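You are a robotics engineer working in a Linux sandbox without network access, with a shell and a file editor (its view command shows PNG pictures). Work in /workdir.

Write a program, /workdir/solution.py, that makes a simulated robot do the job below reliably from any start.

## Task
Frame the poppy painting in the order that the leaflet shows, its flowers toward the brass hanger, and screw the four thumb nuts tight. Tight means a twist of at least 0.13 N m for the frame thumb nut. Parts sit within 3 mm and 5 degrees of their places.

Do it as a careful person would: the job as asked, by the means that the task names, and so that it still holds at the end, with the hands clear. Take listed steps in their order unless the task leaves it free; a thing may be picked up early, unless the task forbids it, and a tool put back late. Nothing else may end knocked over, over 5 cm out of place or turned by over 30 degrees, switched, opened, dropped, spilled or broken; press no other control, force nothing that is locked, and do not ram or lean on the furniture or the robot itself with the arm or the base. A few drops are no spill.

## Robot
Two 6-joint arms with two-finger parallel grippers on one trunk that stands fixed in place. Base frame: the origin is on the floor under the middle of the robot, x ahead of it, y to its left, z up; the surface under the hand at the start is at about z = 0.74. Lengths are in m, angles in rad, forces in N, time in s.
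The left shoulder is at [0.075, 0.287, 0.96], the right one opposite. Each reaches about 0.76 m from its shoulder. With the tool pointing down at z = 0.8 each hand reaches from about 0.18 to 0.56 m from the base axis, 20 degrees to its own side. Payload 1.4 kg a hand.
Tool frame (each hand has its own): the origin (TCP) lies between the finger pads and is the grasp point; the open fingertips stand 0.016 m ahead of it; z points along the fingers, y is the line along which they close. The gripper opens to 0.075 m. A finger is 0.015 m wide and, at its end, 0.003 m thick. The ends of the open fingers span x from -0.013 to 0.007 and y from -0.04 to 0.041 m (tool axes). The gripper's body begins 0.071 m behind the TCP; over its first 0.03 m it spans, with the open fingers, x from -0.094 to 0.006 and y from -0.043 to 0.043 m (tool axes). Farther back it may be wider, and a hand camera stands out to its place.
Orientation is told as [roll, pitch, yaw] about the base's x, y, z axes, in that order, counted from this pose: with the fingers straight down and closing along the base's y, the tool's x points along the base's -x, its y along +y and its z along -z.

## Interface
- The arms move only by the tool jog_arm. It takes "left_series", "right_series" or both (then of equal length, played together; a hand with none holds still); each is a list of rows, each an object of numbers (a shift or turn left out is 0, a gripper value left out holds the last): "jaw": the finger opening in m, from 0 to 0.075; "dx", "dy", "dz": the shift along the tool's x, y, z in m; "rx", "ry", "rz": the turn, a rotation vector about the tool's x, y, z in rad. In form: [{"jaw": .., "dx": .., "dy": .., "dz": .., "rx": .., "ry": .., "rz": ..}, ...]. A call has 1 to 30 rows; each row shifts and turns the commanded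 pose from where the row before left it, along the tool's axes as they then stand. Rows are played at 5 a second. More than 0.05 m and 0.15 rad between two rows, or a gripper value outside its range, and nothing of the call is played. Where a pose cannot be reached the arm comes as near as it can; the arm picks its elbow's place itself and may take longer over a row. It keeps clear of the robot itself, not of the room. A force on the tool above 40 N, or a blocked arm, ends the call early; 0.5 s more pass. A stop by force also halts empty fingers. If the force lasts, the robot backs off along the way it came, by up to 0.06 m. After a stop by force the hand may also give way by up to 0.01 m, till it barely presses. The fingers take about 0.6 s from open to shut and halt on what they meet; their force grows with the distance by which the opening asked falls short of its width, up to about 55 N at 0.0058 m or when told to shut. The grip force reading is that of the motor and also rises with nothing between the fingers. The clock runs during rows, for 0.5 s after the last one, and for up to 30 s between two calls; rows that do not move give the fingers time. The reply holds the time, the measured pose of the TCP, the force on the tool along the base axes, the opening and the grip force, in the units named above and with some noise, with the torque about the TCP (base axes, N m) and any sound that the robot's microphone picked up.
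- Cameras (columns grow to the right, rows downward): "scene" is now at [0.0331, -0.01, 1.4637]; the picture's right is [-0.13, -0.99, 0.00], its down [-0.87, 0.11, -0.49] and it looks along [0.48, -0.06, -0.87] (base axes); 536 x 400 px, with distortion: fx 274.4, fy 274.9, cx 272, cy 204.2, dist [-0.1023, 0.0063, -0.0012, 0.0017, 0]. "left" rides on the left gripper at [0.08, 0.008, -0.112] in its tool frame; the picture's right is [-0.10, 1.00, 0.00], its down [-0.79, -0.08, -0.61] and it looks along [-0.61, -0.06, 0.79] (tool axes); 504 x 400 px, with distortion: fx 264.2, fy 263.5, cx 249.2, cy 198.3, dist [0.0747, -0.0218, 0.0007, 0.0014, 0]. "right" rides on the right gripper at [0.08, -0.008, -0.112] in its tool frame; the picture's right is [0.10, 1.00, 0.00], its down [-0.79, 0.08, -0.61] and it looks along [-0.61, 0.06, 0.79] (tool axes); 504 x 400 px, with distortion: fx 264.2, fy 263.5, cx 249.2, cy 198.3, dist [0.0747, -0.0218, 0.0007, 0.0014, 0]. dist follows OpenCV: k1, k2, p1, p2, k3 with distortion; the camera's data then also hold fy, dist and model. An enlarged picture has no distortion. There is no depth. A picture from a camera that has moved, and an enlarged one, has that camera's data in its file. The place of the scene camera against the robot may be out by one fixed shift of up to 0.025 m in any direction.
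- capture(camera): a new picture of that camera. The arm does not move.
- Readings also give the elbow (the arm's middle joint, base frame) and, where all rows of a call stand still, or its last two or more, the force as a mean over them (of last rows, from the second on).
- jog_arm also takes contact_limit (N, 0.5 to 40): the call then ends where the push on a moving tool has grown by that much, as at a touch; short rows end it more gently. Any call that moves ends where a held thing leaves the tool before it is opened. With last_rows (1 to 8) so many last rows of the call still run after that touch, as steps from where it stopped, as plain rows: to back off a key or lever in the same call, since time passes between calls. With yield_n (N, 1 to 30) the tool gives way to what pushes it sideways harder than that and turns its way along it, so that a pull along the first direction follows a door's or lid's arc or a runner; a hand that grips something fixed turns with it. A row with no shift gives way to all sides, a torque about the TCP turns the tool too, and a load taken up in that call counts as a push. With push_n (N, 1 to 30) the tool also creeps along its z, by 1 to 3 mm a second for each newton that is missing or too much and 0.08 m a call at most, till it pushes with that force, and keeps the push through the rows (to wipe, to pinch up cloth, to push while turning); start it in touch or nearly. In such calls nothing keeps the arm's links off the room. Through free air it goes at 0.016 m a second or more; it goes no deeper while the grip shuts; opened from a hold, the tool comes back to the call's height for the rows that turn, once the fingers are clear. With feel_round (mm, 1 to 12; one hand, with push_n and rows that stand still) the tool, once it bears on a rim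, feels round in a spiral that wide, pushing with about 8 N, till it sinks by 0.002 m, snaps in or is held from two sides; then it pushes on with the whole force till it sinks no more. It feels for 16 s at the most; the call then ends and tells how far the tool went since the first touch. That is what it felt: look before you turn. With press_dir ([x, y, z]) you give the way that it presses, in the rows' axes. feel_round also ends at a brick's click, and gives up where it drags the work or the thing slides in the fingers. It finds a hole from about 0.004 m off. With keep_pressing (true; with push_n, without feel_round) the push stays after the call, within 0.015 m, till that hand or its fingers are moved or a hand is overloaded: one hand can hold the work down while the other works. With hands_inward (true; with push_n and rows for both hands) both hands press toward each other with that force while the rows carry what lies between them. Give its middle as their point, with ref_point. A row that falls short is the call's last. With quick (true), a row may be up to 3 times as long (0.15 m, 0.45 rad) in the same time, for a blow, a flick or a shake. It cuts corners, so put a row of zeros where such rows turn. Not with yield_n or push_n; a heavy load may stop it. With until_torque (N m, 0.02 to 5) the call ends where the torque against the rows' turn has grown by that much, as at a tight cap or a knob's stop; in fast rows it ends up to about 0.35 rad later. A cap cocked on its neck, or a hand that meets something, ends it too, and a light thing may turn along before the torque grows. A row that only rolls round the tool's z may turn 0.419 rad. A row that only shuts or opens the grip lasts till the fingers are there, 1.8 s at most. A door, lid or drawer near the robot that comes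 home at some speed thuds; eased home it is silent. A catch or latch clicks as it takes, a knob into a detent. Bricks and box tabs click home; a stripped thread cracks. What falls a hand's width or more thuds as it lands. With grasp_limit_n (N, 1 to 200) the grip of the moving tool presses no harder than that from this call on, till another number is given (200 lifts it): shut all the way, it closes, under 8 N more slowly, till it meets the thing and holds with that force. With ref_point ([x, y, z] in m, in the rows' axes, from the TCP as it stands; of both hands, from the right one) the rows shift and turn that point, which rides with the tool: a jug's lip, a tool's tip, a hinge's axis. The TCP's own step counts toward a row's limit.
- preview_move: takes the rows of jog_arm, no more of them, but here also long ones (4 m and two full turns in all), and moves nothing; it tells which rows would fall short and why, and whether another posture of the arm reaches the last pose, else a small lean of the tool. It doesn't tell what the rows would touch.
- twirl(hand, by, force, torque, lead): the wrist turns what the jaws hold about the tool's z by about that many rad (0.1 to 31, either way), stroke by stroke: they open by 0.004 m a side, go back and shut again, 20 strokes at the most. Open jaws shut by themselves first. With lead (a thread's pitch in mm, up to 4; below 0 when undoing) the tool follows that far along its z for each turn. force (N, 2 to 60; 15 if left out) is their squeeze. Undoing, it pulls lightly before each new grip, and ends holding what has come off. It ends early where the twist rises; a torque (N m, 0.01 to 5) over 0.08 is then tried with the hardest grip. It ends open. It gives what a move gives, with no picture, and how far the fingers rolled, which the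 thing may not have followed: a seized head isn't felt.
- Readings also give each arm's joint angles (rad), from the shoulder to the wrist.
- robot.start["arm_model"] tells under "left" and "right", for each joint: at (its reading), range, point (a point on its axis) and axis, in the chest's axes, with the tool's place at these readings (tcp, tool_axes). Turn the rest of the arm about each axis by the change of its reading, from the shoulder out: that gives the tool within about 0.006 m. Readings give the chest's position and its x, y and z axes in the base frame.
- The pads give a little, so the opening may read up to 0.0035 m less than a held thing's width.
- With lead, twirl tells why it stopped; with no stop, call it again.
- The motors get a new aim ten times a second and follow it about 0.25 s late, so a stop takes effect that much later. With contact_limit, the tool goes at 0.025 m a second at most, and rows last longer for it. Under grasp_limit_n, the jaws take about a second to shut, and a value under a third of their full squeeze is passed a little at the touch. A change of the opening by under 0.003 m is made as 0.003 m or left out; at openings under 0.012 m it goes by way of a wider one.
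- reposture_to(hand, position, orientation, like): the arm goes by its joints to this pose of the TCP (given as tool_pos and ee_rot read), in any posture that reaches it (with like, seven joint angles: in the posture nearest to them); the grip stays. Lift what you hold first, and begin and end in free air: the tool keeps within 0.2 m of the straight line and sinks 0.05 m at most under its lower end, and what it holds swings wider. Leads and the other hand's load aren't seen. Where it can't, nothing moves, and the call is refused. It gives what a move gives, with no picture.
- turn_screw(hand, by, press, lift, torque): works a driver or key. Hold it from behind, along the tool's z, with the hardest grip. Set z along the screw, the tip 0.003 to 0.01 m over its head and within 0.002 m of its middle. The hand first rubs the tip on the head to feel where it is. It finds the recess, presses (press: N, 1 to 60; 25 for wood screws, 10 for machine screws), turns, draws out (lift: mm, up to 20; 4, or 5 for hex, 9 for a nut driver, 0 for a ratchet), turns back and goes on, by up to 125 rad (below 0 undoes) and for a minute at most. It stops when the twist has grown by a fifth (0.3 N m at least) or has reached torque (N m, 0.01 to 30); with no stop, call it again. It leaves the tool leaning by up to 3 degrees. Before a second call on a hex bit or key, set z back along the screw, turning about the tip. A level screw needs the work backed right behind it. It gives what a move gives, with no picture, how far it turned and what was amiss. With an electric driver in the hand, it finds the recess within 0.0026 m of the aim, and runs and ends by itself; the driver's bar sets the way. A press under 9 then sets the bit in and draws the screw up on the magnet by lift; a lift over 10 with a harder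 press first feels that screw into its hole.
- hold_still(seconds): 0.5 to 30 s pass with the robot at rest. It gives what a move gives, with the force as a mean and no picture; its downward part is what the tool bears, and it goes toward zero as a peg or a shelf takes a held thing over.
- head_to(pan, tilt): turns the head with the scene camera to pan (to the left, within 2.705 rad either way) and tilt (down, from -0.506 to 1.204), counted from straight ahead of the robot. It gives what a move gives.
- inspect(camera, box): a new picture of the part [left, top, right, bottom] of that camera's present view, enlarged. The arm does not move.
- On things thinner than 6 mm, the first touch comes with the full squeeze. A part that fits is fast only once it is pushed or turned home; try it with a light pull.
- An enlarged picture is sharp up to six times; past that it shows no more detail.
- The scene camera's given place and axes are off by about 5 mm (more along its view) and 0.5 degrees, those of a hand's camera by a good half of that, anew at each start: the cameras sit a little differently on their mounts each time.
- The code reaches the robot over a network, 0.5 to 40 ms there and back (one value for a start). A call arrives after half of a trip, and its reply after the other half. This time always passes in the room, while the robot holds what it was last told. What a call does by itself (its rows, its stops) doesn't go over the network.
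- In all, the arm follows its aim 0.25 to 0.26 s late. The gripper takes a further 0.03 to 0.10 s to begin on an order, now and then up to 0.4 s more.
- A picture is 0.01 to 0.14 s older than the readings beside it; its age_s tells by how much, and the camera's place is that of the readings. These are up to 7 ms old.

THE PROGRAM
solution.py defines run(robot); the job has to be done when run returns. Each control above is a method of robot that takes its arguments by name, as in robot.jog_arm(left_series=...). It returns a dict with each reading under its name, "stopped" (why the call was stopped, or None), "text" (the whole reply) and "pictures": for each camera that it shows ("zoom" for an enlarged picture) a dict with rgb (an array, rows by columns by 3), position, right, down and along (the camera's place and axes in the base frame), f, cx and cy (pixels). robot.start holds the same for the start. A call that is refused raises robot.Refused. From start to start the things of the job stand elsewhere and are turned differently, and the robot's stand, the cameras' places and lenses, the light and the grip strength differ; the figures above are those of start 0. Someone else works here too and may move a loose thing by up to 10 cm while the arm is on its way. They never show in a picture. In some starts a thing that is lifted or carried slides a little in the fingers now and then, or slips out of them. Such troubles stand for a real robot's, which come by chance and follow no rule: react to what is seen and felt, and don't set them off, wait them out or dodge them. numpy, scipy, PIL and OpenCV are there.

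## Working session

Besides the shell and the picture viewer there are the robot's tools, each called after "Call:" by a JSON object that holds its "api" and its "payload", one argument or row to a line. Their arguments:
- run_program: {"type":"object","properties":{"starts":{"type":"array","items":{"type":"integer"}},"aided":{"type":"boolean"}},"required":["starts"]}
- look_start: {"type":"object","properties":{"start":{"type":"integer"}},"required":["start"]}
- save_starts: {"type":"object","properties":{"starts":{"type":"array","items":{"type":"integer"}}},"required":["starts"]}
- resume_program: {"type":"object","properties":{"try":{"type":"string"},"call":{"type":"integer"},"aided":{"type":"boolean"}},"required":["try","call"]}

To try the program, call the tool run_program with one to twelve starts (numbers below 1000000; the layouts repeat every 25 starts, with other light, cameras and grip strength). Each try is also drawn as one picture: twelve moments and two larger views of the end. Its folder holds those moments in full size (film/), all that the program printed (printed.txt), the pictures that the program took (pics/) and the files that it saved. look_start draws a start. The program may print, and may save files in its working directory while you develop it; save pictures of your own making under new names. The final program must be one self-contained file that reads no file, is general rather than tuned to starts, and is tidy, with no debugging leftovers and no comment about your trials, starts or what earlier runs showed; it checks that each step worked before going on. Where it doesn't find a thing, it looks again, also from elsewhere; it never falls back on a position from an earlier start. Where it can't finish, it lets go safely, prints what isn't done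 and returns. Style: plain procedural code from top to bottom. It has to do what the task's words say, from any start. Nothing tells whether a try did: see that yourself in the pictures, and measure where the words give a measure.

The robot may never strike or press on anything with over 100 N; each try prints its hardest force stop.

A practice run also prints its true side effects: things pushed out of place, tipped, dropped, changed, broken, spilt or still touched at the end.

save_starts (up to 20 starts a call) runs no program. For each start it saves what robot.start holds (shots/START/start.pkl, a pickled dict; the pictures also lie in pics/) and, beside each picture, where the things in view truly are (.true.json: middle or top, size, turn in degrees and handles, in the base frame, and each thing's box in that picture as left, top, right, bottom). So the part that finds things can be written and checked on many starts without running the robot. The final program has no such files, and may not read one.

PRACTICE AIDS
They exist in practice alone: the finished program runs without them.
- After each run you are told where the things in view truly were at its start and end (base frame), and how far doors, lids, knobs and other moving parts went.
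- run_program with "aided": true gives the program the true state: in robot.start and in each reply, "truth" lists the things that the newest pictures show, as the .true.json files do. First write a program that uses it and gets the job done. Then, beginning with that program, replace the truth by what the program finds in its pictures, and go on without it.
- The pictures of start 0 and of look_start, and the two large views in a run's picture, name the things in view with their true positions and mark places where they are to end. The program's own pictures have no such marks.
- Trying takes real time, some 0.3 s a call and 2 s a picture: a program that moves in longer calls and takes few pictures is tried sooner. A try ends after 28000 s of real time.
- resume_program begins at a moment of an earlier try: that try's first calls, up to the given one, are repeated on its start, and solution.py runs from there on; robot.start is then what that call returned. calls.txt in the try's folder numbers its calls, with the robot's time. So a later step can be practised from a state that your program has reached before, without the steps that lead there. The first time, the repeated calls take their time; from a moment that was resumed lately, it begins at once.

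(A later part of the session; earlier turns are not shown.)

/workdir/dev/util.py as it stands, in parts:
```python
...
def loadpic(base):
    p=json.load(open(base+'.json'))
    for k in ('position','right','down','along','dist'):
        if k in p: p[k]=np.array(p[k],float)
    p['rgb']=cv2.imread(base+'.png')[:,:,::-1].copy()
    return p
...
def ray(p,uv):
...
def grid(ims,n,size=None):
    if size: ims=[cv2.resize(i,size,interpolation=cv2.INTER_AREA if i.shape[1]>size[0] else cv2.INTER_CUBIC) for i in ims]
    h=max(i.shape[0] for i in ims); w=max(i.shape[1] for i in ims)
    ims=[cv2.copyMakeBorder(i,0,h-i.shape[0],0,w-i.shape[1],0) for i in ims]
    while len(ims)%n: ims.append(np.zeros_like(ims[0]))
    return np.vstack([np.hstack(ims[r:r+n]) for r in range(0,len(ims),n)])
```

View /tmp/a.png

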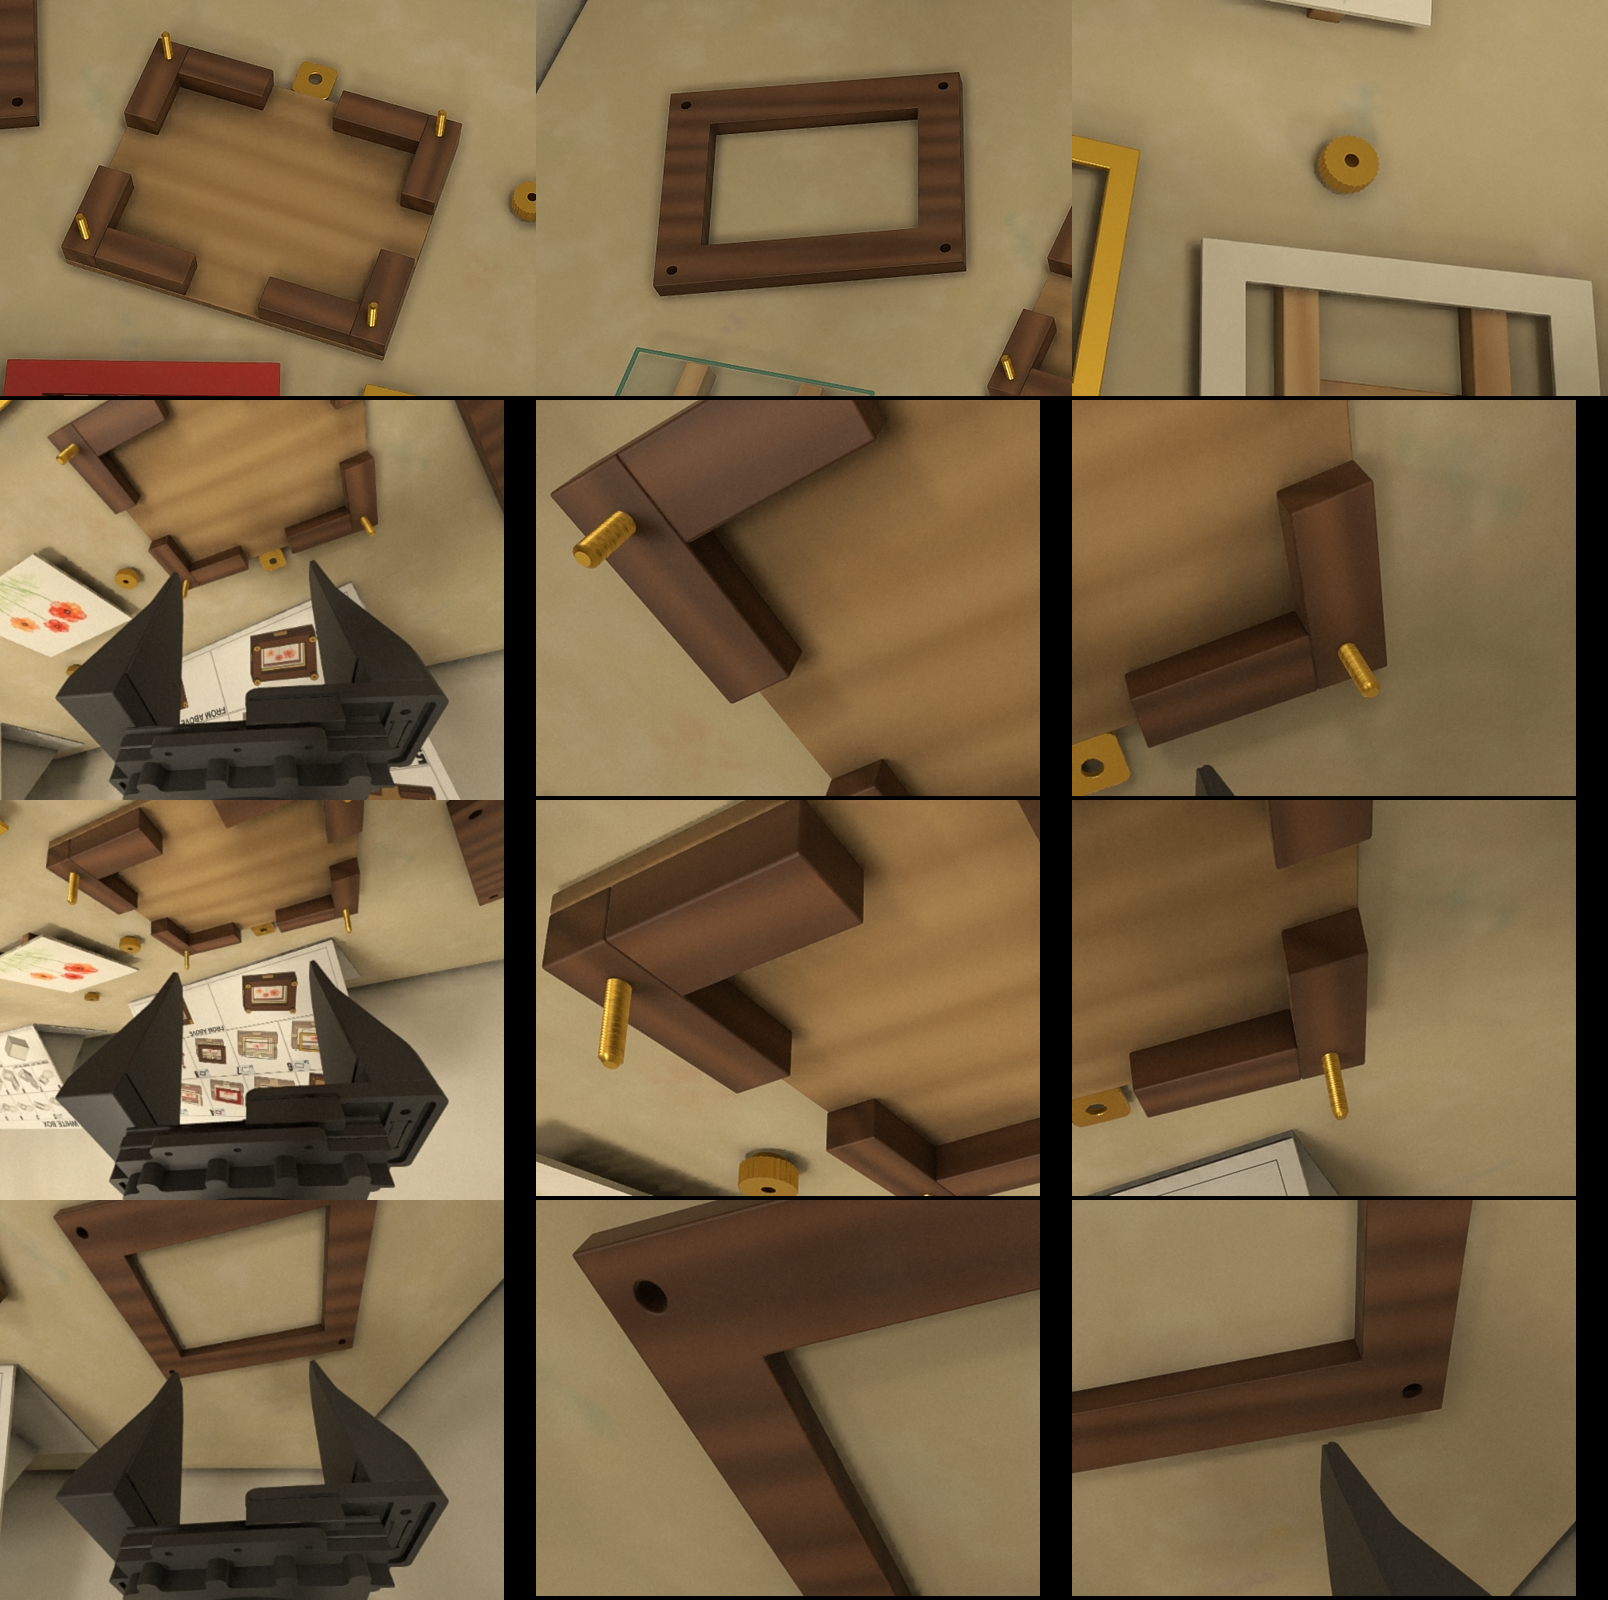

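```bash
cd /workdir/dev; cat > geo.py <<'E'
import cv2
import numpy as np
from scipy.ndimage import gaussian_filter1d
from scipy.spatial.transform import Rotation

# ---------------------------------------------------------------- geometry

UP = np.array([0.0, 0.0, 1.0])
DOWN = np.diag([-1.0, 1.0, -1.0])
TABLE = 0.74
norm = np.linalg.norm


def turn(vector):
    return Rotation.from_rotvec(np.array(vector, float)).as_matrix()


def turn_of(R):
    return Rotation.from_matrix(R).as_rotvec()


def rx(a):
    return turn([a, 0, 0])


def ry(a):
    return turn([0, a, 0])


def rz(a):
    return turn([0, 0, a])


def wrap(a, period=2 * np.pi):
    return (a + period / 2) % period - period / 2


def pose(p=(0, 0, 0), R=None):
    T = np.eye(4)
    T[:3, 3] = p
    if R is not None:
        T[:3, :3] = R
    return T


def inv(T):
    return pose(-T[:3, :3].T @ T[:3, 3], T[:3, :3].T)


def apply(T, X):
    return np.asarray(X, float) @ T[:3, :3].T + T[:3, 3]


def shifted(T, d):
    return pose(T[:3, 3] + d, T[:3, :3])


def about(point, R, d=0.0):
    """The motion that turns by R about a point and shifts by d."""
    point = np.asarray(point, float)
    return pose(point - R @ point + d, R)


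def gap(A, B):
    """Shift and turn, in base axes, that lead from pose A to pose B."""
    return np.r_[B[:3, 3] - A[:3, 3], turn_of(B[:3, :3] @ A[:3, :3].T)]


def blend(A, B, s):
    d = gap(A, B) * s
    return pose(A[:3, 3] + d[:3], turn(d[3:]) @ A[:3, :3])


def yaw_of(T):
    return np.arctan2(T[1, 0], T[0, 0])


def tilt_of(T):
    return np.arccos(np.clip(T[2, 2], -1, 1))


def flat(x, y, z, yaw):
    return pose([x, y, z], rz(yaw))

E
cat > vis.py <<'E'

# ---------------------------------------------------------------- the parts
# Each part has x along its long side and its origin in the middle of its underside.

COLOURS = {
    'table': (165, 148, 104), 'board': (152, 112, 58), 'walnut': (88, 54, 37), 'red': (170, 48, 40),
    'cream': (205, 197, 165), 'gilt': (188, 138, 28), 'rail': (175, 130, 80), 'brass': (172, 122, 28),
    'glass': (88, 132, 102), 'hole': (45, 32, 14), 'unsure': (165, 148, 104)}
PAINT = {name: i for i, name in enumerate(COLOURS)}
LOG_COLOUR = np.log(np.array(list(COLOURS.values()), float))

SHEET_X, SHEET_Y = 0.075, 0.055
FRAME_X, FRAME_Y, FRAME_H = 0.096, 0.076, 0.012
WINDOW_X, WINDOW_Y = 0.068, 0.048
FLOOR_H, WALL_H, WALL_W, WALL_GAP = 0.005, 0.0195, 0.0195, 0.020
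STUD_X, STUD_Y, STUD_R, STUD_H = 0.086, 0.066, 0.003, 0.045
REST_H = 0.014
NUT_R, NUT_H = 0.011, 0.013
BORDER = {'red': 0.020, 'cream': 0.016, 'gilt': 0.010}
THICK = {'painting': 0.003, 'red': 0.003, 'cream': 0.003, 'gilt': 0.003, 'pane': 0.002}
CORNERS = [(1, 1), (-1, 1), (-1, -1), (1, -1)]


def block(x0, x1, y0, y1, z0, z1, top, side=None):
    return [min(x0, x1), min(y0, y1), z0, max(x0, x1), max(y0, y1), z1, PAINT[top], PAINT[side or top]]


def ring(a, b, c, d, h, top, side=None):
    return ([block(-a, a, s * d, s * b, 0, h, top, side) for s in (1, -1)]
            + [block(s * c, s * a, -d, d, 0, h, top, side) for s in (1, -1)])


def shape_of(kind):
    """Blocks and upright rods (x, y, radius, foot, top, paint) that make up a part."""
    blocks, rods = [], []
    if kind == 'back':
        blocks = [block(-FRAME_X, FRAME_X, -FRAME_Y, FRAME_Y, 0, FLOOR_H, 'board', 'unsure'),
                  block(-0.012, 0.012, FRAME_Y, FRAME_Y + 0.024, 0, 0.002, 'unsure')]
        for i, j in CORNERS:
            blocks.append(block(i * WALL_GAP, i * FRAME_X, j * (FRAME_Y - WALL_W), j * FRAME_Y, FLOOR_H, WALL_H, 'walnut'))
            blocks.append(block(i * (FRAME_X - WALL_W), i * FRAME_X, j * WALL_GAP, j * FRAME_Y, FLOOR_H, WALL_H, 'walnut'))
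            rods.append([i * STUD_X, j * STUD_Y, STUD_R, WALL_H, STUD_H - 0.001, PAINT['brass']])
    elif kind == 'frame':
        blocks = ring(FRAME_X, FRAME_Y, WINDOW_X, WINDOW_Y, FRAME_H, 'walnut')
    elif kind == 'painting':
        blocks = [block(-SHEET_X, SHEET_X, -SHEET_Y, SHEET_Y, 0, THICK[kind], 'cream', 'table')]
    elif kind == 'pane':
        blocks = ring(SHEET_X, SHEET_Y, SHEET_X - 0.0015, SHEET_Y - 0.0015, THICK[kind], 'glass')
    elif kind in BORDER:
        blocks = ring(SHEET_X, SHEET_Y, SHEET_X - BORDER[kind], SHEET_Y - BORDER[kind], THICK[kind], kind,
                      'table' if kind == 'cream' else kind)
    elif kind == 'rest':
        blocks = [block(s * 0.027, s * 0.043, -0.053, 0.053, 0, REST_H, 'rail') for s in (1, -1)]
        blocks.append(block(-0.027, 0.027, -0.008, 0.008, 0, 0.006, 'rail'))
    elif kind == 'nut':
        rods = [[0, 0, NUT_R, 0, NUT_H, PAINT['brass']], [0, 0, STUD_R, NUT_H - 0.0001, NUT_H + 0.0001, PAINT['hole']]]
    return np.array(blocks).reshape(-1, 8), np.array(rods).reshape(-1, 6)


def part(kind, T):
    blocks, rods = shape_of(kind)
    return {'kind': kind, 'T': T, 'blocks': blocks, 'rods': rods}


# ---------------------------------------------------------------- pictures

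def view_of(picture):
    """A picture with its camera's pose as a matrix."""
    axes = np.column_stack([picture['right'], picture['down'], picture['along']])
    return {'rgb': np.asarray(picture['rgb'], np.float32), 'T': pose(picture['position'], turn(turn_of(axes))),
            'f': np.array([picture['f'], picture.get('fy', picture['f'])]),
            'c': np.array([picture['cx'], picture['cy']]) - PIXEL_MIDDLE, 'dist': picture.get('dist'), 'blind': None}


PIXEL_MIDDLE = 0.0


def bend(view, xy):
    if view['dist'] is None:
        return xy
    k1, k2, p1, p2, k3 = view['dist']
    x, y = xy[..., 0], xy[..., 1]
    r = np.minimum(x * x + y * y, 2.2)
    s = 1 + k1 * r + k2 * r * r + k3 * r ** 3
    return np.stack([x * s + 2 * p1 * x * y + p2 * (r + 2 * x * x), y * s + p1 * (r + 2 * y * y) + 2 * p2 * x * y], -1)


def project(view, X):
    d = apply(inv(view['T']), X)
    return bend(view, d[..., :2] / np.maximum(d[..., 2:], 1e-3)) * view['f'] + view['c']


def rays(view, uv):
    seen = (np.asarray(uv, float) - view['c']) / view['f']
    xy = seen
    for _ in range(0 if view['dist'] is None else 10):
        xy = xy + seen - bend(view, xy)
    d = np.concatenate([xy, np.ones_like(xy[..., :1])], -1) @ view['T'][:3, :3].T
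    return d / norm(d, axis=-1, keepdims=True)


def on_level(view, uv, z):
    d, eye = rays(view, uv), view['T'][:3, 3]
    return eye + d * ((z - eye[2]) / d[..., 2:])


def in_view(view, uv, margin=0):
    size = np.array(view['rgb'].shape[1::-1])
    return ((uv >= margin) & (uv <= size - 1 - margin)).all(-1)


def sample(image, uv):
    maps = np.asarray(uv, np.float32).reshape(uv.shape[0], -1, 2)
    out = cv2.remap(image, maps, None, cv2.INTER_LINEAR, borderMode=cv2.BORDER_REPLICATE)
    return out.reshape(uv.shape[:-1] + image.shape[2:])


def trace(things, eye, d):
    """Distance and paint of the first surface along each ray."""
    far = np.where(d[:, 2] < -1e-6, (TABLE - eye[2]) / np.minimum(d[:, 2], -1e-6), 9.0)
    paint = np.full(len(d), PAINT['table'])
    for thing in things:
        o, v = apply(inv(thing['T']), eye), d @ thing['T'][:3, :3] + 1e-12
        for b in thing['blocks']:
            t0, t1 = (b[:3] - o) / v, (b[3:6] - o) / v
            enter = np.minimum(t0, t1)
            t = enter.max(1)
            hit = (t <= np.maximum(t0, t1).min(1)) & (t > 0) & (t < far)
            far = np.where(hit, t, far)
            paint = np.where(hit, np.where(enter.argmax(1) == 2, b[6], b[7]), paint)
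        for x, y, r, z0, z1, colour in thing['rods']:
            a, e = (v[:, :2] ** 2).sum(1), o[:2] - [x, y]
            mid = -(v[:, :2] @ e) / a
            square = mid ** 2 - (e @ e - r * r) / a
            half = np.sqrt(np.maximum(square, 0))
            t0, t1 = (z0 - o[2]) / v[:, 2], (z1 - o[2]) / v[:, 2]
            t = np.maximum(mid - half, np.minimum(t0, t1))
            hit = (square > 0) & (t <= np.minimum(mid + half, np.maximum(t0, t1))) & (t > 0) & (t < far)
            far, paint = np.where(hit, t, far), np.where(hit, colour, paint)
    return far, paint.astype(int)


def edge_points(thing, eye, step):
    """Points on all edges of a part, and the edges' directions, in the part's own axes."""
    points, along = [], []

    def line(a, b):
        n = max(1, int(norm(b - a) / step))
        points.append(a + (b - a) * ((np.arange(n) + 0.5) / n)[:, None])
        along.append(np.tile((b - a) / norm(b - a), (n, 1)))

    for b in thing['blocks']:
        for k in range(3):
            if b[3 + k] - b[k] < 0.004:
                continue
            for i in (0, 3):
                for j in (0, 3):
                    a = b[:3].copy()
                    a[(k + 1) % 3], a[(k + 2) % 3] = b[(k + 1) % 3 + i], b[(k + 2) % 3 + j]
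                    line(a, a + np.eye(3)[k] * (b[3 + k] - b[k]))
    o = apply(inv(thing['T']), eye)
    for x, y, r, z0, z1, _ in thing['rods']:
        a = np.linspace(0, 2 * np.pi, max(12, int(4 * np.pi * r / step)), endpoint=False)
        for z in (z0, z1) if z1 - z0 > 0.001 else (z1,):
            points.append(np.column_stack([x + r * np.cos(a), y + r * np.sin(a), z + 0 * a]))
            along.append(np.column_stack([-np.sin(a), np.cos(a), 0 * a]))
        reach = np.hypot(o[0] - x, o[1] - y)
        if z1 - z0 > 0.001 and reach > r:
            for s in (1, -1):
                a = np.arctan2(o[1] - y, o[0] - x) + s * np.arccos(r / reach)
                foot = np.array([x + r * np.cos(a), y + r * np.sin(a), z0])
                line(foot, foot + UP * (z1 - z0))
    return np.vstack(points), np.vstack(along)


def outline(view, movers, others, spacing=5.0):
    """The visible edges between unlike colours: points, picture normals and expected colour steps."""
    eye = view['T'][:3, 3]
    X, tangent = [], []
    for thing in movers:
        step = spacing * max(norm(thing['T'][:3, 3] - eye), 0.1) / view['f'][0]
        points, along = edge_points(thing, eye, max(step, 0.0008))
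        X.append(apply(thing['T'], points))
        tangent.append(along @ thing['T'][:3, :3].T)
    X, tangent = np.vstack(X), np.vstack(tangent)
    uv = project(view, X)
    t = project(view, X + 1e-4 * tangent) - uv
    depth = (X - eye) @ view['T'][:3, 2]
    keep = in_view(view, uv, -25) & (depth > 0.03) & (norm(t, axis=1) * depth > 0.3e-4 * view['f'][0])
    X, uv, t, depth = X[keep], uv[keep], t[keep], depth[keep]
    n = t[:, ::-1] * [1, -1] / norm(t, axis=1, keepdims=True)
    things, distance = movers + others, norm(X - eye, axis=1)
    far0, paint0 = trace(things, eye, rays(view, uv - 0.15 * n))
    far1, paint1 = trace(things, eye, rays(view, uv + 0.15 * n))
    step = LOG_COLOUR[paint1] - LOG_COLOUR[paint0]
    keep = (np.abs(np.minimum(far0, far1) - distance) < 0.001 + depth / view['f'][0]) & (norm(step, axis=1) > 0.3)
    keep &= (paint0 != PAINT['unsure']) & (paint1 != PAINT['unsure'])
    return X[keep], n[keep], step[keep]


def edge_strength(view, uv, n, step, reach):
    """How well the picture shows each expected colour step, at whole-pixel offsets along the normals."""
    offsets = np.arange(-reach - 2, reach + 3)
    line = uv[:, None] + offsets[:, None] * n[:, None]
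    side = n[:, None, ::-1] * [1, -1]
    colour = sum(sample(view['rgb'], line + k * side) for k in (-1, 0, 1)) / 3 + 4
    size = norm(step, axis=1)[:, None]
    way = step / size
    change = np.log(colour[:, 4:] / colour[:, :-4])
    signal = np.einsum('nkc,nc->nk', change, way)
    stray = np.sqrt(np.maximum((change ** 2).sum(2) - signal ** 2, 0))
    strength = np.clip((signal - stray) / np.minimum(size, 1.0), 0, 1.5)
    usable = in_view(view, line, 1)
    if view['blind'] is not None:
        usable &= sample(view['blind'], line) < 0.1
    usable = usable[:, 4:] & usable[:, :-4] & usable[:, 2:-2]
    level = (colour[:, 4:] + colour[:, :-4]) / 2
    slope = [np.einsum('nkc,nc->nk', (colour[:, 2 + k:len(offsets) - 2 + k + 1 - 1][:, :level.shape[1]]
                                      - colour[:, 1 + k:][:, :level.shape[1]]) / level, way) for k in (-1, 0, 1, 2)]
    return strength * usable, np.maximum(np.stack(slope, -1), 0), usable[:, reach]


def find_edges(view, X, n, step, reach):
    """Offset of the best matching edge from each point, its strength, and whether the point can be seen."""
    uv = project(view, X)
    strength, slope, usable = edge_strength(view, uv, n, step, reach)
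    offsets = np.arange(-reach, reach + 1)
    sharp = (slope[..., 1] + slope[..., 2]) * (strength > 0.2)
    best = (np.minimum(strength, 0.8) * np.sqrt(sharp) * np.exp(-0.7 * (offsets / reach) ** 2)).argmax(1)
    rows = np.arange(len(X))
    weights = slope[rows, best] ** 1.5 + 1e-9
    found = offsets[best] + weights @ np.array([-1.5, -0.5, 0.5, 1.5]) / weights.sum(1)
    return found, np.where(sharp[rows, best] > 0, strength[rows, best], 0), usable


def pixel_slopes(view, X, n):
    """How each point's picture moves along its normal when the point shifts."""
    uv = project(view, X)
    return np.column_stack([((project(view, X + 1e-5 * e) - uv) * n).sum(1) / 1e-5 for e in np.eye(3)])


def align(views, movers, others, pivot, spread, reaches=(8, 5, 3, 2, 2)):
    """The rigid motion about a pivot that lays the movers' outline on the pictures.

    spread gives how far each of the six parts of the motion may be expected to go. Returns the motion,
    the share of the outline that was found, the number of points found and the motion's covariance.
    """
    prior = np.diag(1 / np.asarray(spread, float) ** 2) if np.ndim(spread) == 1 else np.linalg.inv(spread)
    x, share, count, information = np.zeros(6), 0.0, 0, prior
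    for reach in reaches:
        motion = about(pivot, turn(x[3:]), x[:3])
        moved = [dict(thing, T=motion @ thing['T']) for thing in movers]
        J, offset, weight, seen, scale = [], [], [], [], []
        for view in views:
            X, n, step = outline(view, moved, others)
            if len(X):
                found, strength, usable = find_edges(view, X, n, step, reach)
                g = pixel_slopes(view, X, n)
                J.append(np.hstack([g, np.cross(X - pivot - x[:3], g)]))
                offset.append(found)
                weight.append(np.minimum(strength, 0.7) / 0.7 * (strength > 0.2))
                seen.append(usable)
                scale.append(np.full(len(X), max(1.0, view['f'][0] / 900)))
        if not J:
            break
        J, offset, weight, seen, scale = map(np.concatenate, (J, offset, weight, seen, scale))
        dx = np.zeros(6)
        for width in (reach, 0.6 * reach, 0.4 * reach, 0.3 * reach, 0.3 * reach):
            w = weight / (1 + ((offset - J @ dx) / (width * scale)) ** 2) ** 2 / scale ** 2
            information = J.T @ (J * w[:, None]) + prior
            dx = np.linalg.solve(information, J.T @ (w * offset) - prior @ x)
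        good = (weight > 0) & (np.abs(offset - J @ dx) < 0.9 * scale)
        share, count = (good & seen).sum() / max(seen.sum(), 1), int(good.sum())
        x = np.r_[x[:3] + dx[:3], turn_of(turn(dx[3:]) @ turn(x[3:]))]
    return about(pivot, turn(x[3:]), x[:3]), share, count, np.linalg.inv(information)

E
cat > dbg.py <<'E'
import json,sys,glob,pickle
import numpy as np, cv2
from util import loadpic,grid
np.set_printoptions(precision=4,suppress=True,linewidth=180)
def load(*names):
    g={}
    exec(''.join(open('/workdir/dev/'+n+'.py').read() for n in names),g)
    return g
def draw(g,view,things,others=[],s=1.0):
    im=cv2.resize(np.clip(view['rgb'],0,255).astype(np.uint8)[:,:,::-1].copy(),None,fx=s,fy=s,interpolation=cv2.INTER_CUBIC)
    X,n,step=g['outline'](view,things,others)
    if len(X):
        f,st,us=g['find_edges'](view,X,n,step,3)
        for uv,a,b,c in zip(g['project'](view,X),f,st,us):
            col=(255,0,255) if not c else (0,255,0) if b>0.2 and abs(a)<0.9 else (0,0,255)
            cv2.circle(im,tuple(np.round(((uv+0.5)*s-0.5)*16).astype(int).tolist()),16,col,-1,cv2.LINE_AA,4)
    return im
E
cat > t1.py <<'E'
from dbg import *
g=load('geo','vis'); globals().update(g)
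d='../runs/006_start1/pics/'
ims=[]
for k,kind,T in [(3,'back',flat(.429,.131,.74,np.radians(-96))),(4,'frame',flat(.482,.394,.74,np.radians(108))),(5,'nut',flat(.322,-.183,.74,0))]:
    v=view_of(loadpic(d+f'{k:03d}_zoom')); th=part(kind,T)
    for reaches in [(40,30,20,12),(8,5,3,2,2)]:
        M,sh,c,cov=align([v],[th],[],th['T'][:3,3],[.03,.03,.03,.01,.01,.03],reaches); th['T']=M@th['T']
    print(kind,gap(T,th['T']),sh,c,np.sqrt(np.diag(cov)))
    ims.append(draw(g,v,[th],s=1.5))
cv2.imwrite('/tmp/a.png',grid(ims[:2],2))
E
python3 t1.py
```

```text
back [-0.0007  0.0024  0.0163  0.0056  0.0016 -0.0047] 0.6627906976744186 285 [0.0006 0.0002 0.0009 0.0036 0.0035 0.0019]
frame [ 0.0125  0.0019  0.0139  0.0047 -0.005  -0.0014] 1.0 319 [0.0005 0.0004 0.0008 0.0031 0.0022 0.002 ]
nut [ 0.0869 -0.0487 -0.1744 -0.0089 -0.0013  0.    ] 0.0 0 [0.03 0.03 0.03 0.01 0.01 0.03]
```

View /tmp/a.png

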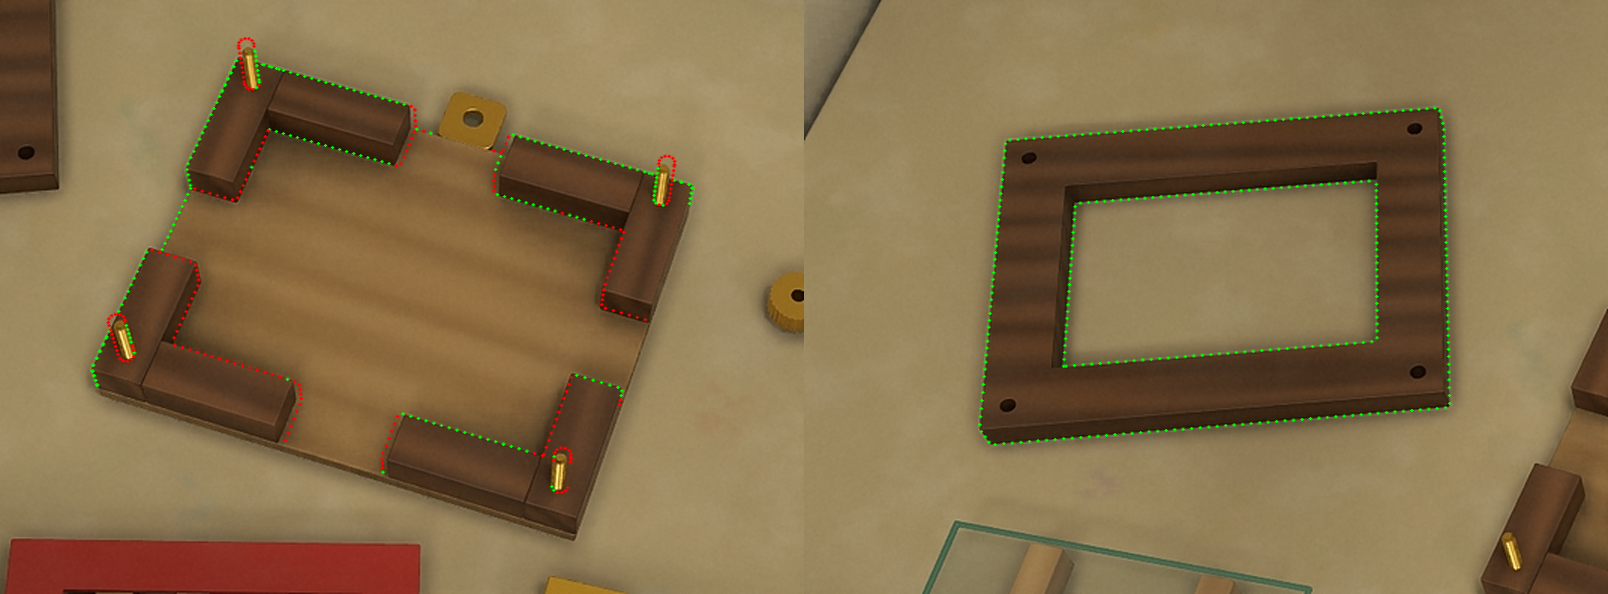

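```bash
cd /workdir/dev; cat >> vis.py <<'E'

def best_motion(view, movers, others, pivot, motions, blur):
    """Out of many rigid motions (rows of shift and turn), the one whose outline fits the picture best."""
    X, n, step = outline(view, movers, others)
    if len(X) < 8:
        return np.eye(4), 0.0
    pick = np.unique(np.linspace(0, len(X) - 1, 220).astype(int))
    X, n, step = X[pick] - pivot, n[pick], step[pick]
    image = np.log(cv2.GaussianBlur(view['rgb'], (0, 0), blur / 2) + 4)
    size = norm(step, axis=1)
    scores = []
    for chunk in np.array_split(motions, len(motions) // 1500 + 1):
        R = Rotation.from_rotvec(chunk[:, 3:]).as_matrix()
        uv = project(view, X @ R.transpose(0, 2, 1) + pivot + chunk[:, None, :3])
        change = sample(image, uv + blur * n) - sample(image, uv - blur * n)
        signal = (change * (step / size[:, None])).sum(2)
        stray = np.sqrt(np.maximum((change ** 2).sum(2) - signal ** 2, 0))
        strength = np.clip((signal - stray) / np.minimum(size, 1.0), 0, 0.7) / 0.7 * in_view(view, uv)
        if view['blind'] is not None:
            strength *= sample(view['blind'], uv + blur * n) + sample(view['blind'], uv - blur * n) < 0.5
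        scores.append(strength.mean(1))
    scores = np.concatenate(scores)
    best = motions[scores.argmax()]
    return about(pivot, turn(best[3:]), best[:3]), scores.max()


def lattice(*spans):
    """All combinations of six (extent, step) ranges."""
    axes = [np.arange(-int(extent / step), int(extent / step) + 1) * step for extent, step in spans]
    return np.stack(np.meshgrid(*axes, indexing='ij'), -1).reshape(-1, len(spans))

E
cat > t2.py <<'E'
from dbg import *
g=load('geo','vis'); globals().update(g)
from scipy.optimize import least_squares
d='../runs/006_start1/pics/'
B=flat(.429,.131,.74,np.radians(-96))
groups=[['003_zoom'],['008_left','009_zoom','010_zoom','011_zoom'],['015_left','016_zoom','017_zoom','018_zoom']]
g.update(WALL_W=0.019,WALL_GAP=0.021,STUD_H=0.045,WALL_H=0.02,FLOOR_H=0.006)
G=[]
for names in groups:
    vs=[view_of(loadpic(d+n)) for n in names]; th=part('back',B.copy())
    for v in vs: v['T']=vs[0]['T']
    v=vs[0]
    if len(vs)>1:
        L=lattice((0,1),(0,1),(0,1),(.14,.012),(.14,.012),(.12,.03)); L[:,3:]=L[:,3:]@v['T'][:3,:3].T
        M,s=best_motion(v,[th],[],v['T'][:3,3],L,3); th['T']=M@th['T']; print(s,np.degrees(turn_of(M[:3,:3])))
    for vv,reaches in [(vs[:1],(20,12,8,5,3)),(vs,(8,5,3,2,2))]:
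        M,sh,c,cov=align(vv,[th],[],th['T'][:3,3],[.03,.03,.03,.05,.05,.05],reaches); th['T']=M@th['T']
    print(gap(B,th['T']),sh,c)
    G.append([vs,th['T']])
names=['FLOOR_H','WALL_H','WALL_W','WALL_GAP','STUD_X','STUD_Y','STUD_R','STUD_H']
def inner(reach):
    # residual as function of geometry by finite differences of model points
    base=np.array([g[n] for n in names]); rows=[];rhs=[];W=[]
    for gi,(vs,T) in enumerate(G):
        for v in vs:
            th=part('back',T); X,n,step=outline(v,[th],[],4.0)
            if not len(X): continue
            f,st,us=find_edges(v,X,n,step,reach); gs=pixel_slopes(v,X,n)
            L=apply(inv(T),X); gl=gs@T[:3,:3]; sx,sy=np.sign(L[:,0]),np.sign(L[:,1]); A=np.abs(L)
            near=lambda a,b: np.abs(a-b)<1e-6
            stud=(np.hypot(A[:,0]-g['STUD_X'],A[:,1]-g['STUD_Y'])<g['STUD_R']+1e-5)
            rad=np.column_stack([L[:,0]-sx*g['STUD_X'],L[:,1]-sy*g['STUD_Y']])/g['STUD_R']
            Jg=np.column_stack([gl[:,2]*near(L[:,2],g['FLOOR_H']),gl[:,2]*near(L[:,2],g['WALL_H']),
              -gl[:,0]*sx*near(A[:,0],FRAME_X-g['WALL_W'])-gl[:,1]*sy*near(A[:,1],FRAME_Y-g['WALL_W']),
              gl[:,0]*sx*near(A[:,0],g['WALL_GAP'])+gl[:,1]*sy*near(A[:,1],g['WALL_GAP']),
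              gl[:,0]*sx*stud,gl[:,1]*sy*stud,(gl[:,:2]*rad).sum(1)*stud,gl[:,2]*near(L[:,2],g['STUD_H']-0.001)])
            J=np.zeros((len(X),len(names)+6*len(G))); J[:,:len(names)]=Jg
            J[:,len(names)+6*gi:len(names)+6*gi+6]=np.hstack([gs,np.cross(X-T[:3,3],gs)])
            rows.append(J);rhs.append(f);W.append((st>0.25)*1.)
    J,f,W=map(np.concatenate,(rows,rhs,W)); dx=np.zeros(J.shape[1])
    for _ in range(10):
        w=W/(1+((f-J@dx)/(reach*0.3))**2); dx=np.linalg.solve(J.T@(J*w[:,None])+np.eye(J.shape[1])*1e2,J.T@(w*f))
    for i,n in enumerate(names): g[n]+=dx[i]
    for gi,e in enumerate(G):
        x=dx[len(names)+6*gi:][:6]; e[1]=about(e[1][:3,3],turn(x[3:]),x[:3])@e[1]
    print({n:round(g[n]*1000,2) for n in names},np.median(np.abs((f-J@dx)[W>0])))
for r in (10,8,6,4,3,3,3): inner(r)
ims=[draw(g,v,[part('back',T)]) for vs,T in G[1:] for v in vs[:3]]
cv2.imwrite('/tmp/a.png',grid(ims,3))
E
python3 t2.py | sed 's/np.float64//g'
```

```text
[-0.0007  0.0024  0.016   0.0059  0.0049 -0.0041] 0.4666666666666667 203
0.5775346777520797 [-1.9912  1.8935 -0.3626]
[-0.0084 -0.008   0.0009 -0.0293  0.0003 -0.0061] 0.34973166368515207 391
0.6219064889625049 [-2.2138  0.4794 -1.5972]
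[-0.0075 -0.0101  0.0058 -0.0254  0.0009 -0.0267] 0.39126919967663704 487
{'FLOOR_H': (5.39), 'WALL_H': (20.56), 'WALL_W': (19.79), 'WALL_GAP': (20.31), 'STUD_X': (85.28), 'STUD_Y': (65.2), 'STUD_R': (2.36), 'STUD_H': (42.8)} 0.38878078188905685
{'FLOOR_H': (5.67), 'WALL_H': (20.74), 'WALL_W': (19.85), 'WALL_GAP': (19.66), 'STUD_X': (85.27), 'STUD_Y': (65.19), 'STUD_R': (2.39), 'STUD_H': (42.73)} 0.32097584275769886
{'FLOOR_H': (5.82), 'WALL_H': (20.85), 'WALL_W': (19.87), 'WALL_GAP': (19.47), 'STUD_X': (85.28), 'STUD_Y': (65.17), 'STUD_R': (2.4), 'STUD_H': (42.76)} 0.25774560441636835
{'FLOOR_H': (5.97), 'WALL_H': (20.95), 'WALL_W': (19.88), 'WALL_GAP': (19.34), 'STUD_X': (85.28), 'STUD_Y': (65.15), 'STUD_R': (2.41), 'STUD_H': (42.83)} 0.1865470782628133
{'FLOOR_H': (6.08), 'WALL_H': (21.06), 'WALL_W': (19.86), 'WALL_GAP': (19.32), 'STUD_X': (85.27), 'STUD_Y': (65.15), 'STUD_R': (2.42), 'STUD_H': (42.89)} 0.17677932374322514
{'FLOOR_H': (6.16), 'WALL_H': (21.14), 'WALL_W': (19.86), 'WALL_GAP': (19.32), 'STUD_X': (85.27), 'STUD_Y': (65.16), 'STUD_R': (2.42), 'STUD_H': (42.96)} 0.17625732608079978
{'FLOOR_H': (6.24), 'WALL_H': (21.21), 'WALL_W': (19.86), 'WALL_GAP': (19.32), 'STUD_X': (85.27), 'STUD_Y': (65.16), 'STUD_R': (2.42), 'STUD_H': (43.04)} 0.1756636935413884
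```

View /tmp/a.png

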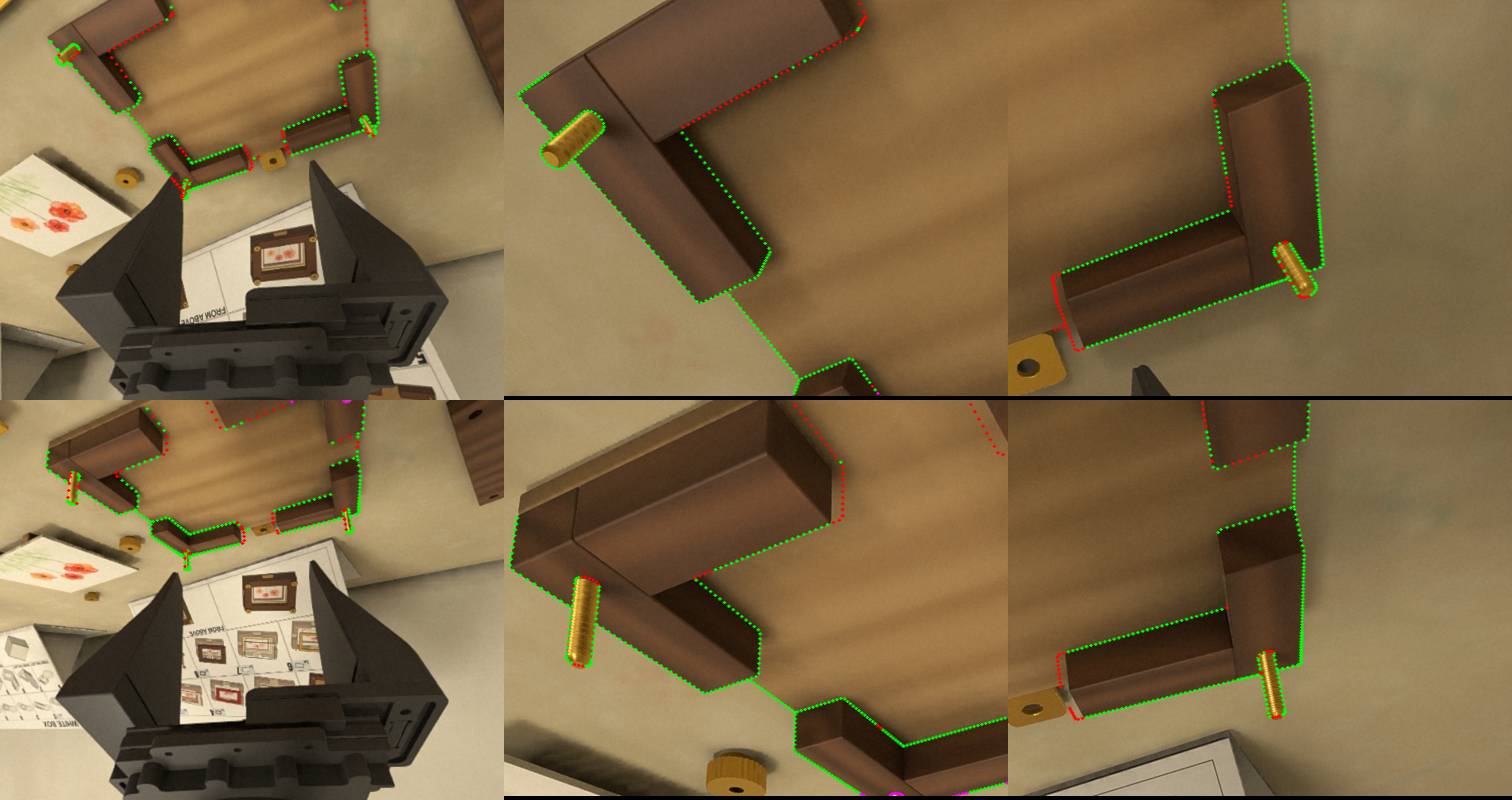

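```bash
cd /workdir/dev; sed -i 's/^FLOOR_H, WALL_H, WALL_W, WALL_GAP = .*/FLOOR_H, WALL_H, WALL_W, GAP_X, GAP_Y = 0.006, 0.021, 0.020, 0.022, 0.019/; s/block(i \* WALL_GAP/block(i * GAP_X/; s/j \* WALL_GAP/j * GAP_Y/; s/^STUD_X, STUD_Y, STUD_R, STUD_H = .*/STUD_X, STUD_Y, STUD_R, STUD_H = 0.085, 0.065, 0.0025, 0.045/' vis.py
python3 - <<'E'
import re
s=open('t2.py').read()
s=s.replace("g.update(WALL_W=0.019,WALL_GAP=0.021,STUD_H=0.045,WALL_H=0.02,FLOOR_H=0.006)","")
s=s.replace("'WALL_GAP','STUD_X'","'GAP_X','GAP_Y','STUD_X'")
s=s.replace("gl[:,0]*sx*near(A[:,0],g['WALL_GAP'])+gl[:,1]*sy*near(A[:,1],g['WALL_GAP'])","gl[:,0]*sx*near(A[:,0],g['GAP_X']),gl[:,1]*sy*near(A[:,1],g['GAP_Y'])")
s=s.replace("J,f,W=map(np.concatenate,(rows,rhs,W));","J,f,W=map(np.concatenate,(rows,rhs,W)); J[:,0]=0;")
s=s[:s.index("ims=[")]+'''
def wire(v,T,pts,c,s):
    uv=(project(v,apply(T,pts))+.5)*s-.5
    im=cv2.resize(v['rgb'].astype(np.uint8)[:,:,::-1].copy(),None,fx=s,fy=s,interpolation=cv2.INTER_CUBIC)
    for u in uv: cv2.circle(im,tuple(np.round(u*16).astype(int).tolist()),16,(0,255,255),-1,cv2.LINE_AA,4)
    c=((project(v,apply(T,c))+.5)*s).astype(int); return im[max(c[1]-250,0):c[1]+250,max(c[0]-250,0):c[0]+250]
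vs,T=G[2]
a=wire(vs[1],T,[[x,-.076,z] for x in np.arange(.03,.097,.01) for z in (0,.006)],[.07,-.076,0],3)
ang=np.linspace(0,6.28,16)
b=wire(vs[1],T,[[.085+r*np.cos(t),-.065+r*np.sin(t),z] for t in ang for r,z in ((.0025,.021),(.0025,.0435),(0.0015,.045))],[.085,-.065,.035],4)
vs=[view_of(loadpic(d+n)) for n in ['021_left','022_zoom','023_zoom','024_zoom']]
for v in vs: v['T']=vs[0]['T']
th=part('frame',flat(.482,.394,.74,np.radians(108))); v=vs[0]
L=lattice((0,1),(0,1),(0,1),(.14,.012),(.14,.012),(.12,.03)); L[:,3:]=L[:,3:]@v['T'][:3,:3].T
M,s=best_motion(v,[th],[],v['T'][:3,3],L,3); th['T']=M@th['T']
for vv,reaches in [(vs[:1],(20,12,8,5,3)),(vs,(8,5,3,2,2))]:
    M,sh,c,cov=align(vv,[th],[],th['T'][:3,3],[.03,.03,.03,.05,.05,.05],reaches); th['T']=M@th['T']; print(sh,c)
c=wire(vs[1],th['T'],[[-.085+r*np.cos(t),.065+r*np.sin(t),.012] for t in ang for r in (.003,.004)],[-.085,.065,.012],6)
cv2.imwrite('/tmp/a.png',grid([a,b,c],3))
'''
open('t2.py','w').write(s)
E
python3 t2.py | sed 's/np.float64//g' | tail -3
```

```text
{'FLOOR_H': (6.0), 'WALL_H': (20.96), 'WALL_W': (19.87), 'GAP_X': (22.19), 'GAP_Y': (19.3), 'STUD_X': (85.27), 'STUD_Y': (65.14), 'STUD_R': (2.43), 'STUD_H': (42.79)} 0.18037863019169692
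0.9705882352941176 132
0.926829268292683 495
```

View /tmp/a.png

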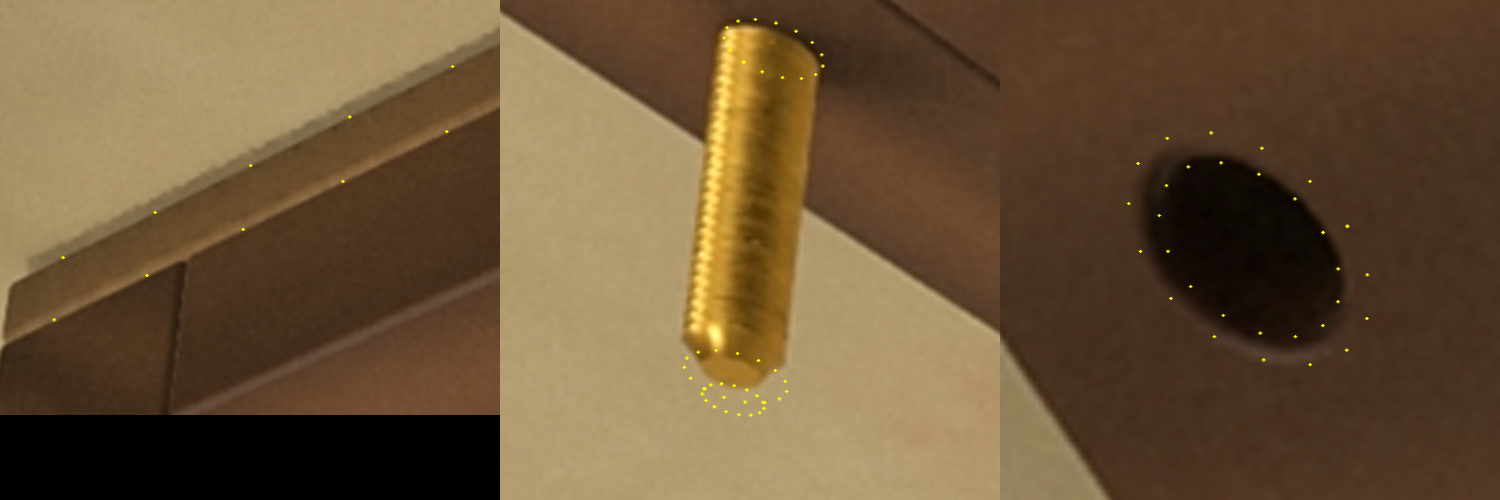

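```bash
cd /workdir/dev; sed -i 's/^STUD_X, STUD_Y, STUD_R, STUD_H = .*/STUD_X, STUD_Y, STUD_R, STUD_H = 0.0852, 0.0652, 0.0025, 0.043/; s/= 0.006, 0.021, 0.020, 0.022, 0.019/= 0.006, 0.021, 0.0199, 0.0221, 0.0192/' vis.py; ls ../runs/006_start1/film; python3 - <<'E'
from dbg import *
g=load('geo','vis'); globals().update(g)
ims=[]
for s in (2,22,6,3):
    v=view_of(loadpic(f'../shots/{s}/pics/000_scene')); im=cv2.resize(v['rgb'].astype(np.uint8)[:,:,::-1].copy(),None,fx=1.4,fy=1.4)
    for x in np.arange(0,1.11,0.1):
        for y in np.arange(-0.7,0.81,0.1):
            u=project(v,[x,y,0.74])*1.4
            cv2.circle(im,(int(u[0]),int(u[1])),2,(255,0,0) if abs(y)<.01 or abs(x-.5)<.01 or abs(abs(y)-.5)<.01 else (0,255,255),-1)
    ims.append(im)
cv2.imwrite('/tmp/a.png',grid(ims,2))
E
```

```text
00_0s.png
01_0s.png
02_2s.png
03_2s.png
04_2s.png
05_2s.png
06_8s.png
07_8s.png
08_8s.png
09_8s.png
10_10s.png
11_10s.png
```

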